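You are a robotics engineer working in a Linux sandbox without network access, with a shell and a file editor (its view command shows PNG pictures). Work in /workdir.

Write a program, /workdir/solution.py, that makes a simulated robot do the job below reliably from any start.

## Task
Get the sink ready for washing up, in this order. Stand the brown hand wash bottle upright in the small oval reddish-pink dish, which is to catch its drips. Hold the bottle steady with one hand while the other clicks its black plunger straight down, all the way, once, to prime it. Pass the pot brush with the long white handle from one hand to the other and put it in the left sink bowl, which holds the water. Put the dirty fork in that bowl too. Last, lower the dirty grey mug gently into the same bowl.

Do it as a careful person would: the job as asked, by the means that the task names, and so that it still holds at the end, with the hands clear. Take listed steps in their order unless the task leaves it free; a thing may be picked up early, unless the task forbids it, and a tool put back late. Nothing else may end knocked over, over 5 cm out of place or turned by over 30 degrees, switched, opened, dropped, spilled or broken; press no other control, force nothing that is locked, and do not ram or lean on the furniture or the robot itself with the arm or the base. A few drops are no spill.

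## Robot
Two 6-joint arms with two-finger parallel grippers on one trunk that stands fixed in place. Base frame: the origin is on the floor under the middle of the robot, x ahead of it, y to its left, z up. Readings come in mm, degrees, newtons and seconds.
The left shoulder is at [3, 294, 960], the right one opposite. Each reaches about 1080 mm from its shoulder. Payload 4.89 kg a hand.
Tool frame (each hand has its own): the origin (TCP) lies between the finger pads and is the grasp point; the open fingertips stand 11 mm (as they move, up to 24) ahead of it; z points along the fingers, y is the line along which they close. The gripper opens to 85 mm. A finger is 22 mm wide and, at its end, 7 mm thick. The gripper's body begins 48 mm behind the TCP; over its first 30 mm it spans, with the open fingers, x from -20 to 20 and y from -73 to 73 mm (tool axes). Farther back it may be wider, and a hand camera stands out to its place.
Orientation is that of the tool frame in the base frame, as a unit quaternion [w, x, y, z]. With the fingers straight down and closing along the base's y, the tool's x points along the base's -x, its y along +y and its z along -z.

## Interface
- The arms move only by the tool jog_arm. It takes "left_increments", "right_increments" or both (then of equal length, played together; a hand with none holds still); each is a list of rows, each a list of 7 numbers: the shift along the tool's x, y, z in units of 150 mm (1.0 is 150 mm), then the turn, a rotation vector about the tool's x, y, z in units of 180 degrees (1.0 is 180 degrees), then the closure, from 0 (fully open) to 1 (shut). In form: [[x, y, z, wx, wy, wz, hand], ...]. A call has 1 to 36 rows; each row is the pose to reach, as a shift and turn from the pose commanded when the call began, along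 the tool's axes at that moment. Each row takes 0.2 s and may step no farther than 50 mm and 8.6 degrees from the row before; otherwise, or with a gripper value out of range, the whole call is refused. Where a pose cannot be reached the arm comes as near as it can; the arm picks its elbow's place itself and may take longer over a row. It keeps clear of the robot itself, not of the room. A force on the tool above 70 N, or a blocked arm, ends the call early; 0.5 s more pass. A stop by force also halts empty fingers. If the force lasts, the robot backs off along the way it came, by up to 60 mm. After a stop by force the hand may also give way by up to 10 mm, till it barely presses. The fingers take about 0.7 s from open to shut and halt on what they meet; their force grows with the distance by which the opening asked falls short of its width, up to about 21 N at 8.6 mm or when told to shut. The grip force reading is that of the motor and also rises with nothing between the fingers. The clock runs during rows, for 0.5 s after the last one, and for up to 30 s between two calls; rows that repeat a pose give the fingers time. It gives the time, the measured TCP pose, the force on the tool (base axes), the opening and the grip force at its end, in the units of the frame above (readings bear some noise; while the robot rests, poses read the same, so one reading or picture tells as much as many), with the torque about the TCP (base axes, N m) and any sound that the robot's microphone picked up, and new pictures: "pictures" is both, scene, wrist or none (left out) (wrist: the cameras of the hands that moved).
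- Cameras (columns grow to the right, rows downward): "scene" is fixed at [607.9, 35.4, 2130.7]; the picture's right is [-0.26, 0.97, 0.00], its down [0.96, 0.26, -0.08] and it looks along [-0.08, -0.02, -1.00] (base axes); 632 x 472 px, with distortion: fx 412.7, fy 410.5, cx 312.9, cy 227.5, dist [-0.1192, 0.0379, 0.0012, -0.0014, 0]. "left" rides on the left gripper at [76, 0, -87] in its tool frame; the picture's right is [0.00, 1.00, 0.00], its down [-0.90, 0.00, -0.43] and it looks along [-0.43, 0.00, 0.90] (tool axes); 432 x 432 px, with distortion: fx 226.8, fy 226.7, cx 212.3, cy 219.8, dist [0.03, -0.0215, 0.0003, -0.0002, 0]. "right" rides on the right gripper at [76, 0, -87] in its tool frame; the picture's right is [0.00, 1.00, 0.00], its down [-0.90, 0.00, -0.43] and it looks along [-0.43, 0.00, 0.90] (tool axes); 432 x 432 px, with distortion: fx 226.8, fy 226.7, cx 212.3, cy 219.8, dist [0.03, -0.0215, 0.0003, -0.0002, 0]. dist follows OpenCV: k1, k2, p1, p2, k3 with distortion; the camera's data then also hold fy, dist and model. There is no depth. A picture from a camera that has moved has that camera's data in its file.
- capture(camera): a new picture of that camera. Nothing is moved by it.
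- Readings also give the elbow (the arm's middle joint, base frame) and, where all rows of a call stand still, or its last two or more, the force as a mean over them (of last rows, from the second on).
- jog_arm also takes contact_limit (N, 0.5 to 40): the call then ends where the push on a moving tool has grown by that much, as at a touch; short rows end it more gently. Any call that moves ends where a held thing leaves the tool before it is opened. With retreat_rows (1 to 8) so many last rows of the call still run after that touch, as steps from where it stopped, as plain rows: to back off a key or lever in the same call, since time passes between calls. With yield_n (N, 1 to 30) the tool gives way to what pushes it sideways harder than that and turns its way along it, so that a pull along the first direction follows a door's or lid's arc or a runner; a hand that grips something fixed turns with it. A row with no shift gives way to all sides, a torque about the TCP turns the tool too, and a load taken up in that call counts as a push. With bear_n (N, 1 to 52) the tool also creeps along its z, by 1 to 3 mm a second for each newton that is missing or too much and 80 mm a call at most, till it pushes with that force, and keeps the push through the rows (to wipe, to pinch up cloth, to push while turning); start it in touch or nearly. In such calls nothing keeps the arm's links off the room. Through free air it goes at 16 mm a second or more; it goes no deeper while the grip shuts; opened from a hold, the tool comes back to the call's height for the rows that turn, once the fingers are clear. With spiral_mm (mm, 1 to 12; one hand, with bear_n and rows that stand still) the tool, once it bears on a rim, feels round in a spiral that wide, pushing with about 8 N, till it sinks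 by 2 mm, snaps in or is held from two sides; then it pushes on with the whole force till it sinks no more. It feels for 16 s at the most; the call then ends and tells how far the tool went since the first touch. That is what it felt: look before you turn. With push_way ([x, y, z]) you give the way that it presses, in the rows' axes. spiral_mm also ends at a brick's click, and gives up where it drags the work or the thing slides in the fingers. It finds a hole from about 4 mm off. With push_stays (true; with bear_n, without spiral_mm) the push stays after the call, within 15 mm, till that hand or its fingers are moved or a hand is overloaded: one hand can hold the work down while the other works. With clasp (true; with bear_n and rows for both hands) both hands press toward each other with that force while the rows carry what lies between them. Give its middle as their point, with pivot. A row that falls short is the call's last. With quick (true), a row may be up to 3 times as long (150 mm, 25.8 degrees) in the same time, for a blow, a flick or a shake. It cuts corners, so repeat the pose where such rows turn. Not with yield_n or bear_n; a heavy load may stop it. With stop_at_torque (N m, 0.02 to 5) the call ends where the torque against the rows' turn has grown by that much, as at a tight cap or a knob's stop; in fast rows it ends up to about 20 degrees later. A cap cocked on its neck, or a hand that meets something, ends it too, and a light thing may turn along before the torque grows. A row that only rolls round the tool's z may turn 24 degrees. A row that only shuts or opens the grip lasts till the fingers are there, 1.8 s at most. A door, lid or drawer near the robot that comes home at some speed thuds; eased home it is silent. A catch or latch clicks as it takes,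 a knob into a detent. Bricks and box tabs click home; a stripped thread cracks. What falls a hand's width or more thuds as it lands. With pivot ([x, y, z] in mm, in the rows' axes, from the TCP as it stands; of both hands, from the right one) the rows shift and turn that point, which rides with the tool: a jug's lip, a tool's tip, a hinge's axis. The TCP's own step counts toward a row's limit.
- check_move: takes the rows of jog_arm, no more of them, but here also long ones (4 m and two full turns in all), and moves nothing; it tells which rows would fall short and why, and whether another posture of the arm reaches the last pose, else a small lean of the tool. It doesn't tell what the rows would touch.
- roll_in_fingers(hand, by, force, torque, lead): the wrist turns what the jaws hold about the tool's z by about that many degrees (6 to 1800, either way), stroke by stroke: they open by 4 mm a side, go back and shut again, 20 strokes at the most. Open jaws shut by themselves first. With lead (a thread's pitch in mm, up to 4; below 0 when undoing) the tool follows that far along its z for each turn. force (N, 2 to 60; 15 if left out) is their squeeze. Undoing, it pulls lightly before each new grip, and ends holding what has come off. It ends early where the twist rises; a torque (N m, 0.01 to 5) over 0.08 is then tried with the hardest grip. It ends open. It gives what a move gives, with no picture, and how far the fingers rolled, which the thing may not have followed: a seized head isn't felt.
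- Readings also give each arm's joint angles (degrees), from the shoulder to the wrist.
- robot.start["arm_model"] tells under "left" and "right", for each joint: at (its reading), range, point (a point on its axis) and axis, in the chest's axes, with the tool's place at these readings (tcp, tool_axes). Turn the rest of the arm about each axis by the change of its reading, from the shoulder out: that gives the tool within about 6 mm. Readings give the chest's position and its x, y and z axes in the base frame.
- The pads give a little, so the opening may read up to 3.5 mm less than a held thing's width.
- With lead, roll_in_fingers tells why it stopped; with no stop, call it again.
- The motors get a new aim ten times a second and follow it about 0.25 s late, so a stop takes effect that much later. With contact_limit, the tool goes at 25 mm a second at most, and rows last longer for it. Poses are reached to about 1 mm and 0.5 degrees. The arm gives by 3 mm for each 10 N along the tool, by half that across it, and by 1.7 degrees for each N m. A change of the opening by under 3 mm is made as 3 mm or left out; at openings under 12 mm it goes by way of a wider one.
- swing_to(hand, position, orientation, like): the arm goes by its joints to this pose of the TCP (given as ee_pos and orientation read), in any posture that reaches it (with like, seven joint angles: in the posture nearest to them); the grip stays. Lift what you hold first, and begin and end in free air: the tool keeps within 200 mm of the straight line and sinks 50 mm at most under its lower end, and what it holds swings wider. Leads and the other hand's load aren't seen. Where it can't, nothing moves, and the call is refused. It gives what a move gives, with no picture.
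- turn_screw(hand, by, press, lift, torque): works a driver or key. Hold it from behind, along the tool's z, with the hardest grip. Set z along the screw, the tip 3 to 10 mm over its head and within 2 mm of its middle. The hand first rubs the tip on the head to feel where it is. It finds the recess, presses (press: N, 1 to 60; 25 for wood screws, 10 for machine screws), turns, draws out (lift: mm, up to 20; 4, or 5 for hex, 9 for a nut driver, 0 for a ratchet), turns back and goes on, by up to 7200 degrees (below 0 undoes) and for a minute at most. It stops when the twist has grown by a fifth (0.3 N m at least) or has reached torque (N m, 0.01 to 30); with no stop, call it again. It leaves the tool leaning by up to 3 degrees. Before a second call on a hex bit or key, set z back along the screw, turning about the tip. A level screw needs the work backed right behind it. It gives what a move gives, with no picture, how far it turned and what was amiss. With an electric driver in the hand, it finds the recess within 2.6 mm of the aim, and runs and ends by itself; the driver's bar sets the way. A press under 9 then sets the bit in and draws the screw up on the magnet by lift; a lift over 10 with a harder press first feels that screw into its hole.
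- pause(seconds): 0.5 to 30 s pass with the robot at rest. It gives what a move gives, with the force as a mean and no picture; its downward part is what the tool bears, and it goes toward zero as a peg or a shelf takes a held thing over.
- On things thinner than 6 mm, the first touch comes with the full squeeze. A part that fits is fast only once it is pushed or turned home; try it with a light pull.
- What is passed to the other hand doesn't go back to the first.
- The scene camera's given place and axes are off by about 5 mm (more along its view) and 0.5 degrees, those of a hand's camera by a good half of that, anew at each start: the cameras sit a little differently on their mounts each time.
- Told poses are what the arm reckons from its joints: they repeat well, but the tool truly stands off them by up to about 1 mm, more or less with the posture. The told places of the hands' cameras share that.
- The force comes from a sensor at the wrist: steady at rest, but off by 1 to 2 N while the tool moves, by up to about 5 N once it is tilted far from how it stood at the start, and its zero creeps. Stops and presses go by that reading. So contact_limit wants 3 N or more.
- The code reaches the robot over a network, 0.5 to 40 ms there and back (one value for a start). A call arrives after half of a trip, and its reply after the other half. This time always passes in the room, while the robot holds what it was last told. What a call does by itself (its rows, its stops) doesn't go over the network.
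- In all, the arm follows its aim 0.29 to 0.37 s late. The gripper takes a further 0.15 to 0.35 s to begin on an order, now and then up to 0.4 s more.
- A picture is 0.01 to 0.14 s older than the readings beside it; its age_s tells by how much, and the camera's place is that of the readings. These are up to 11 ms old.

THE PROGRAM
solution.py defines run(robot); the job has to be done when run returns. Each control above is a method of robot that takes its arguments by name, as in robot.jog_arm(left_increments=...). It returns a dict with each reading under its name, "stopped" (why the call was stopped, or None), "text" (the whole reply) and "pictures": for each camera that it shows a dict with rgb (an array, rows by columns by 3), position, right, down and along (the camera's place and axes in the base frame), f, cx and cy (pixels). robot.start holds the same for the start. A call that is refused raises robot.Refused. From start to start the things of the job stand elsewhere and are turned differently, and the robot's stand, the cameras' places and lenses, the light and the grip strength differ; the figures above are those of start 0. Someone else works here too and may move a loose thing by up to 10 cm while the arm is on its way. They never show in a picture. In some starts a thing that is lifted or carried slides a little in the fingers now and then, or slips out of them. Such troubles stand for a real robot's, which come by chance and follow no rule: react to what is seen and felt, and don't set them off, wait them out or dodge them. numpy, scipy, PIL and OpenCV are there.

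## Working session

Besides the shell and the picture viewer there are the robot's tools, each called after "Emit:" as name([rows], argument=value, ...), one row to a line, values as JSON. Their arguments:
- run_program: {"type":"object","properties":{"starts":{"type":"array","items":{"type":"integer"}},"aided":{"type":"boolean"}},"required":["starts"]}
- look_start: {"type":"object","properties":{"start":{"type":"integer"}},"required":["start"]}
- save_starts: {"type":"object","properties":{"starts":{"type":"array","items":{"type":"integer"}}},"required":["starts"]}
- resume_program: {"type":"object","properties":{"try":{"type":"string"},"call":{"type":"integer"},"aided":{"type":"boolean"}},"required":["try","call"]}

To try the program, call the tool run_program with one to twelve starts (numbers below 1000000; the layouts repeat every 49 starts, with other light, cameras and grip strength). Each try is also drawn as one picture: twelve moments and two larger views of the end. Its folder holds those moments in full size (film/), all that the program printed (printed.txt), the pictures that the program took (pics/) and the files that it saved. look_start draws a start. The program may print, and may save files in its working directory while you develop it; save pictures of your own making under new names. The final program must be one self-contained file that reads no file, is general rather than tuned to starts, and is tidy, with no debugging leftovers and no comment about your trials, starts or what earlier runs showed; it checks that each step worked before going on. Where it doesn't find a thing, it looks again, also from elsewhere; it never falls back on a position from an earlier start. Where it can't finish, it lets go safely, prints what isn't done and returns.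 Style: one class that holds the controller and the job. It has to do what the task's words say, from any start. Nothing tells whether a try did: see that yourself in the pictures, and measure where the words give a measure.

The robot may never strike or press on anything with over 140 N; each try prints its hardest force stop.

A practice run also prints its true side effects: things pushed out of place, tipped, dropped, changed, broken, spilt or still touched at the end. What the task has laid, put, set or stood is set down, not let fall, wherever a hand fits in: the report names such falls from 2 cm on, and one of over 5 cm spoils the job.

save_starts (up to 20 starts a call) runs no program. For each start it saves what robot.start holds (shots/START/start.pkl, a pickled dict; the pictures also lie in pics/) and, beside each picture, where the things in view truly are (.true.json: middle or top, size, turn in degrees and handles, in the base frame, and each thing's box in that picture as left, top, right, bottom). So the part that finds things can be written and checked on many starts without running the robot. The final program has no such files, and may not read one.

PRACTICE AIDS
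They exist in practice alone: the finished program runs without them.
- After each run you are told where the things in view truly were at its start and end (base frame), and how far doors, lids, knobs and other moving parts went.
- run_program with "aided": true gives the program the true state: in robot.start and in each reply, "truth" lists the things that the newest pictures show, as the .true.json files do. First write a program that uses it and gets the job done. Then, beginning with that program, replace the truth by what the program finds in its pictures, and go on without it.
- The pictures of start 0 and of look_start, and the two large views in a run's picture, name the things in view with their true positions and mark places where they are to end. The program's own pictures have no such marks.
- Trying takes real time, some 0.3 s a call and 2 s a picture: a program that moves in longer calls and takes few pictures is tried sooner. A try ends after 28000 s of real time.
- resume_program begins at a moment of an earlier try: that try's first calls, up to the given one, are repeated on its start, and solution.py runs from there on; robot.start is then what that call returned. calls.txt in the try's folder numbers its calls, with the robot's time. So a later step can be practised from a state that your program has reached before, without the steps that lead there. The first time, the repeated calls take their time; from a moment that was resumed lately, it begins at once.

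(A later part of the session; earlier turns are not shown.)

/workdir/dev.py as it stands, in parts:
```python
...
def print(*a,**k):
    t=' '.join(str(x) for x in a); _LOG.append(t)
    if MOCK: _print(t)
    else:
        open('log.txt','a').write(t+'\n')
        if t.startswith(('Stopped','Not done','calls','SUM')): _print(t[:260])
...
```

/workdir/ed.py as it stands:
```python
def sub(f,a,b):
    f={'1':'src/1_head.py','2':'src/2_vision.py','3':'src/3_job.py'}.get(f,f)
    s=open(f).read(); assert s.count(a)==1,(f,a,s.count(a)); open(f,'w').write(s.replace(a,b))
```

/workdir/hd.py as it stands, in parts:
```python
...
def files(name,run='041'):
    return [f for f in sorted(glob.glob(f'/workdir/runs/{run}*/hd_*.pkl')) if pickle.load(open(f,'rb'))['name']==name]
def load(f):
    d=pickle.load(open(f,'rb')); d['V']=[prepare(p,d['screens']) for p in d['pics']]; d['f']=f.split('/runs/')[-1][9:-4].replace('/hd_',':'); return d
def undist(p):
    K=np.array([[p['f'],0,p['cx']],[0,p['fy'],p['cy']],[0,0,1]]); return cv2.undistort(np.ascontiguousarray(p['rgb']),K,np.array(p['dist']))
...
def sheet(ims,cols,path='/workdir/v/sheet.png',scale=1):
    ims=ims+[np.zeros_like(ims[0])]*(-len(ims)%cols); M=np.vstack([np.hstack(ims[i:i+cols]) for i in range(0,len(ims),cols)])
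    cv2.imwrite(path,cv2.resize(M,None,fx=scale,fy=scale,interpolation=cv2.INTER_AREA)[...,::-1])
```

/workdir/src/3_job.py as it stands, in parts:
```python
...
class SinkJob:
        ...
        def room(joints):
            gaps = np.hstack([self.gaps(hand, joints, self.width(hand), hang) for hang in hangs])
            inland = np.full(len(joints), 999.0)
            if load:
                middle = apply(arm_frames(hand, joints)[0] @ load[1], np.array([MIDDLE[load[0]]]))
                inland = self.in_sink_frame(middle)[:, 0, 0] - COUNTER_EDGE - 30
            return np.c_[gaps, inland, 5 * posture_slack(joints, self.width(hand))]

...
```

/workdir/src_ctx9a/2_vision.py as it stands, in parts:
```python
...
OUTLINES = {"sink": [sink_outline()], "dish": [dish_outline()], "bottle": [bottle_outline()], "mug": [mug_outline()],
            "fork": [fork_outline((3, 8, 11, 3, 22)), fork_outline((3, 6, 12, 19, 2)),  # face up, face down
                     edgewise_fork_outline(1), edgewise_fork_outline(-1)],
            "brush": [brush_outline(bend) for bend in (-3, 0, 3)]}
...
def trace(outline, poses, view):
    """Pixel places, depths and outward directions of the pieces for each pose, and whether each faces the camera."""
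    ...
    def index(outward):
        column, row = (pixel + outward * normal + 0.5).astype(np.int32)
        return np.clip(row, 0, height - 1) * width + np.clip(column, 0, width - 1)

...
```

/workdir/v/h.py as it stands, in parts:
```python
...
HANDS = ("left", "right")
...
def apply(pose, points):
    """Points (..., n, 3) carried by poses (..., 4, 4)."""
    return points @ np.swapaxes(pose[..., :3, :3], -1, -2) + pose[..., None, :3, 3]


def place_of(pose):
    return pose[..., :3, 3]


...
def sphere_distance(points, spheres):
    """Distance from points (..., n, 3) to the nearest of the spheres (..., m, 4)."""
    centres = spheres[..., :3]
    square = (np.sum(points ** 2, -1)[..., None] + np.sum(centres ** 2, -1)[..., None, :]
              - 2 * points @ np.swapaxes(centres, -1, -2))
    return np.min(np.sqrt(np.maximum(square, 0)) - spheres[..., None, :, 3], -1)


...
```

View /workdir/v/sheet.png

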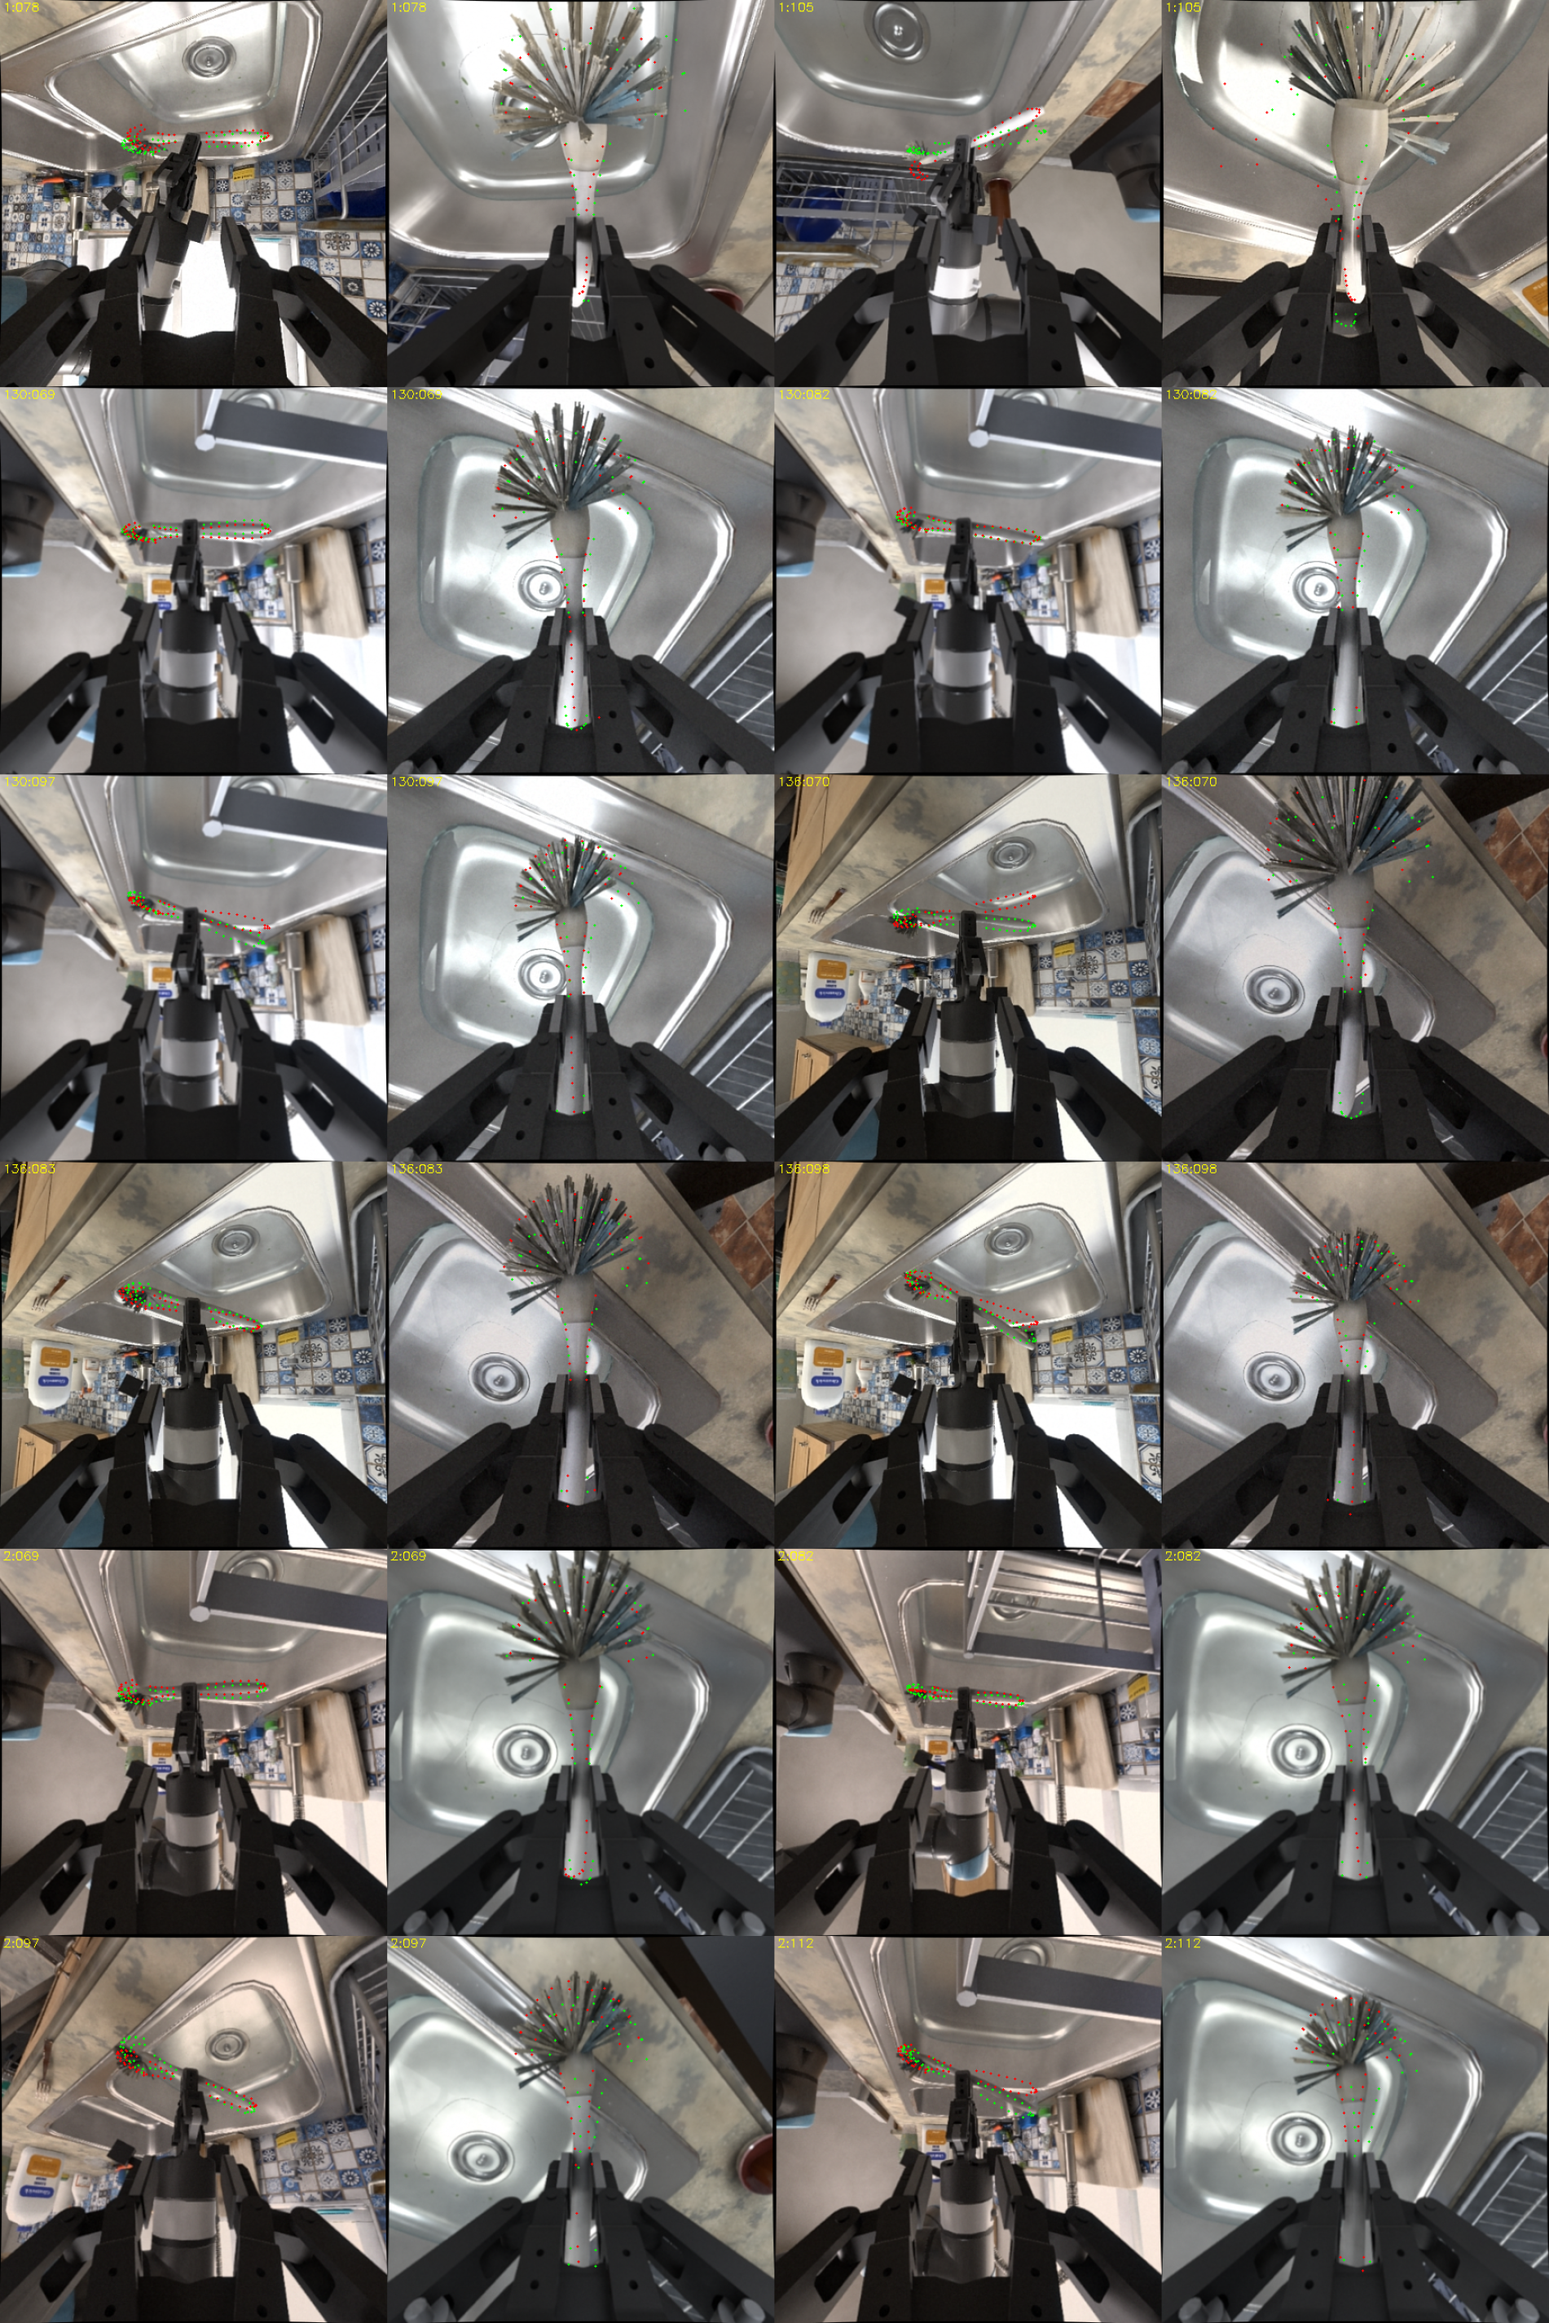

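```bash
cd /workdir && cat > e11.py <<'EOF'
from ed import sub
sub('3','''        room[..., 19:] = np.minimum(room[..., 19:], sphere_distance(points[..., 19:, :], links[..., :15, :]) + 10)
''','''        own = links[..., :16, :] + np.outer(np.arange(16) == 15, (0, 0, 0, 20))  # the forearm thickens at its end
        room[..., 19:] = np.minimum(room[..., 19:], sphere_distance(points[..., 19:, :], own))
''')
EOF
python3 e11.py; (python3 mock.py 0 49 > v/mockall.txt 2>&1 &) ; grep -n "def locate_held" -A16 src_ctx8a/2_vision.py; grep -n "def spot_load" -A12 src_ctx8a/3_job.py;  grep -n "def take_over" -A22 src_ctx8a/3_job.py; grep -n "def pass_brush" -A26 src_ctx8a/3_job.py; nproc
```

```text
314:def locate_held(name, views, tool, in_tool, random):
315-    """The pose in the tool frame of a thing that may have slid and swung between the pads, and how well it matches."""
316-    def moved(states):
317-        return shift(*states.T[:3]) @ turn("y", states[:, 3]) @ in_tool
318-
319-    def score(states, blur):
320-        return agreement(OUTLINES[name], tool @ moved(states), views, blur) - length(states / (20, 2, 20, 2))
321-
322-    offsets = np.arange(-48, 49, 4)
323-    state, value = search(score, np.transpose(grid(offsets, 0, offsets, (-8, 0, 8))), (4, 2, 4, 4), 3.0, random)
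324-    return moved(state[None])[0], value
325-
326-
327-def locate_sink(views, random, last=None):
328-    """The sink frame and how well it matches, near its last pose or anywhere ahead of the robot."""
329-    def placed(states):
330-        return shift(states[:, 0], states[:, 1], 0) @ turn("z", states[:, 2])
311:    def spot_load(self, hand):
312-        """Look with both hands' cameras how a load now sits in the fingers. Gives its pose in the tool frame."""
313-        name, in_tool = self.load[hand]
314-        seen, match = locate_held(name, [self.view(camera) for camera in HANDS], self.pose(hand), in_tool, self.random)
315-        if match > SURE_MATCH:
316-            self.load[hand] = name, seen
317-        return self.load[hand][1]
318-
319-    def search_for(self, name):
320-        """Look where a thing was last seen, then ever farther from there. Gives the hand that sees it, or None."""
321-        first = self.last_place(name)[:2] if name in self.things else np.array(LOOK_FIRST[name], float)
322-        places = np.transpose(grid((-250, -10, 230), np.arange(-650, 1100, 240)))
323-        places = places[np.isfinite(surface_height(*places.T))]
648:    def take_over(self, taker, hold):
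649-        """Shut a hand on the brush that the other one holds out, or draw back if it is not between the fingers."""
650-        brush = self.pose(OTHER[taker]) @ self.load[OTHER[taker]][1]
651-        self.feel(taker, brush @ hold, limit=6)
652-        if apart(self.pose(taker), brush @ hold)[0] < 8 and self.pinch(taker, "brush", brush):
653-            return True
654-        self.line(taker, brush @ hold @ shift(0, 0, -STANDOFF), 12)
655-        return False
656-
657-    def book_mug_berth(self):
658-        """Keep the best place for the mug free of the brush and the fork."""
659-        if "mug" in self.things:
660-            hand, hold = self.best_grip("mug", HANDS, self.berth_cost("mug"))
661-            if hand:
662-                in_tool = np.linalg.inv(hold)
663-                self.booked["mug"] = self.best_berth(hand, ("mug", in_tool), self.berths("mug"))[0] @ in_tool
664-
665-    def move_brush(self):
666-        if self.taker:  # it slipped out after the pass, and must not go back to the first hand
667-            return self.put_in_bowl("brush", [self.taker])
668-        self.book_mug_berth()
669-        self.find("brush")
670-        takes = {hand: self.tail_grips(OTHER[hand]) for hand in HANDS}
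626:    def pass_brush(self, giver):
627-        """Hand the brush over in the air. Tells whether the other hand has it; if not, it has slipped out."""
628-        taker, in_tool = OTHER[giver], self.load[giver][1]
629-        self.set_fingers(taker, GRIP_OPENING["brush"])
630-        for _ in range(TRIES):
631-            self.park(taker)
632-            _, brush, hold = self.best_meeting(giver, in_tool, *self.tail_grips(taker))
633-            if brush is None:
634-                break
635-            met = (self.travel(giver, brush @ np.linalg.inv(in_tool))
636-                   and self.travel(taker, brush @ hold @ shift(0, 0, -STANDOFF)))
637-            if not self.holds(giver):
638-                return False
639-            if met and self.take_over(taker, hold):
640-                self.taker, self.load[giver] = taker, None
641-                self.set_fingers(giver, GRIP_OPENING["brush"])
642-                self.back_off(giver)
643-                self.park(giver)
644-                return self.holds(taker)
645-            self.failures += 1
646-        raise RuntimeError("the other hand got no hold on the brush")
647-
648-    def take_over(self, taker, hold):
649-        """Shut a hand on the brush that the other one holds out, or draw back if it is not between the fingers."""
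650-        brush = self.pose(OTHER[taker]) @ self.load[OTHER[taker]][1]
651-        self.feel(taker, brush @ hold, limit=6)
652-        if apart(self.pose(taker), brush @ hold)[0] < 8 and self.pinch(taker, "brush", brush):
2
```

```bash
cd /workdir && cat > h3.py <<'EOF'
from hd import *
F=files('brush','042'); ims=[]
for f in [F[i] for i in (0,2,5,6,7,8,10,13)]:
    d=load(f); o=1-HANDS.index(d['hand']); print(d['f'],d['true'][:3].round(2).tolist())
    im=undist(d['pics'][o]); px=trace(OUTLINES['brush'][1],(d['tool']@d['true'])[None],d['V'][o])[0][:,0]; c=((px.max(1)+px.min(1))/2).astype(int)
    ims.append(cv2.resize(im[c[1]-50:c[1]+50,c[0]-100:c[0]+100],None,fx=4,fy=4,interpolation=cv2.INTER_CUBIC))
sheet(ims,2)
EOF
python3 h3.py
```

```text
1:078 [[0.96, 0.03, -0.27, 7.62], [-0.01, -0.99, -0.14, 0.18], [-0.27, 0.14, -0.95, 14.19]]
130:069 [[1.0, 0.01, -0.01, 2.44], [0.01, -1.0, -0.01, 1.24], [-0.01, 0.01, -1.0, 11.78]]
136:070 [[1.0, 0.01, -0.0, 1.77], [0.01, -1.0, 0.0, 0.53], [-0.0, -0.0, -1.0, 12.3]]
136:083 [[0.98, 0.02, 0.21, -4.96], [0.02, -1.0, 0.01, -0.15], [0.21, 0.0, -0.98, 13.19]]
136:098 [[0.91, 0.04, 0.41, -11.17], [0.04, -1.0, -0.0, 2.04], [0.41, 0.02, -0.91, 10.56]]
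2:069 [[1.0, -0.0, -0.0, 6.01], [-0.0, -0.99, 0.14, 0.71], [-0.0, -0.14, -0.99, 12.3]]
2:097 [[0.94, 0.08, 0.34, 3.15], [0.04, -0.99, 0.12, 3.72], [0.35, -0.1, -0.93, 13.22]]
5:094 [[1.0, 0.03, 0.03, 6.67], [0.03, -1.0, 0.01, 1.81], [0.03, -0.01, -1.0, 12.46]]
```

View /workdir/v/sheet.png

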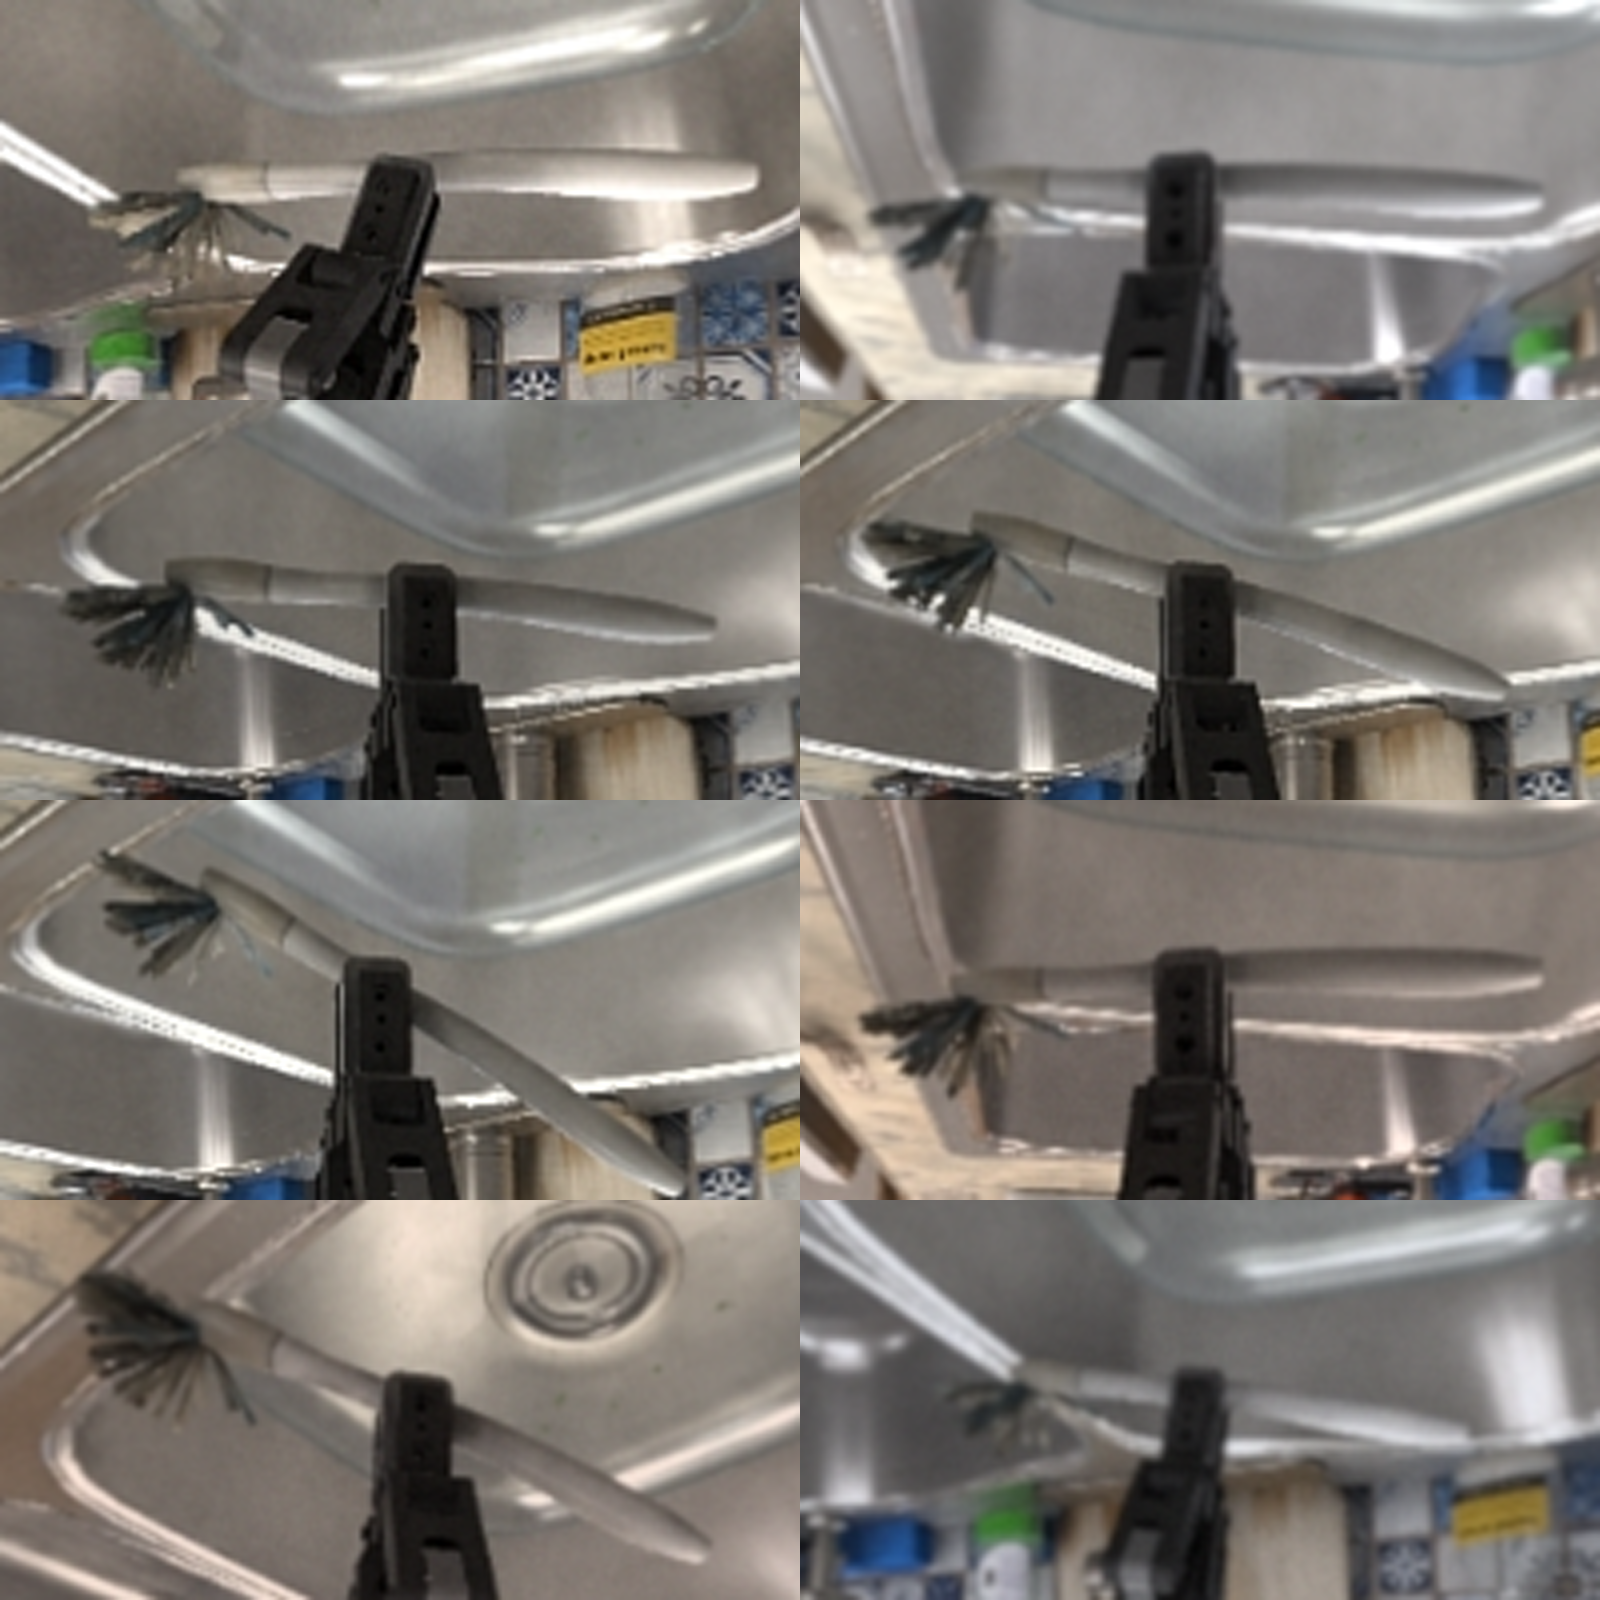

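```bash
cd /workdir && cat > h4.py <<'EOF'
from hd import *
F=files('brush','042'); ims=[]; S=5
def rect(d,i,plane,off=0):
    v=d['V'][i]; u,w=np.meshgrid(np.arange(-120,120,1/S),np.arange(50,-30,-1/S) if plane=='xz' else np.arange(50,-50,-1/S))
    P=np.stack([u,0*u+off,w] if plane=='xz' else [u,w,0*u+off],-1).reshape(-1,3)
    c=apply(np.linalg.inv(v['camera'])@d['tool']@d['true'],P)@v['lens'].T; px=(c[:,:2]/c[:,2:]).reshape(*u.shape,2).astype(np.float32)
    return cv2.remap(undist(d['pics'][i]),px,None,cv2.INTER_CUBIC)
def marks(im,top):
    im=im.copy()
    for x in range(-120,120,20): cv2.putText(im,str(x),((x+120)*S+2,12),0,0.4,(255,255,0),1)
    for x in range(-120,120,10):
        for z in range(-50,50,10): cv2.circle(im,((x+120)*S,(top-z)*S),2 if z==0 else 1,(255,0,0),-1)
    return im
L=[];R=[]
for k in (2,5,6,7,8,0):
    d=load(F[k]); o=1-HANDS.index(d['hand']); cam=place_of(np.linalg.inv(d['tool']@d['true'])@d['V'][o]['camera']); print(d['f'],cam)
    L.append(marks(rect(d,o,'xz'),50)); R.append(marks(rect(d,1-o,'xy'),50)[50:450,600:])
cv2.imwrite('v/sheet.png',np.hstack([np.vstack(L),np.vstack(R)])[...,::-1])
EOF
python3 h4.py
```

```text
130:069 [ -50.5 -275.8  116.7]
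136:070 [  51.3 -281.5  111.8]
136:083 [  36.4 -280.4  123.5]
136:098 [  20.1 -277.1  125.1]
2:069 [ -54.9 -273.3  114.4]
1:078 [ -52.6 -279.6  120.7]
```

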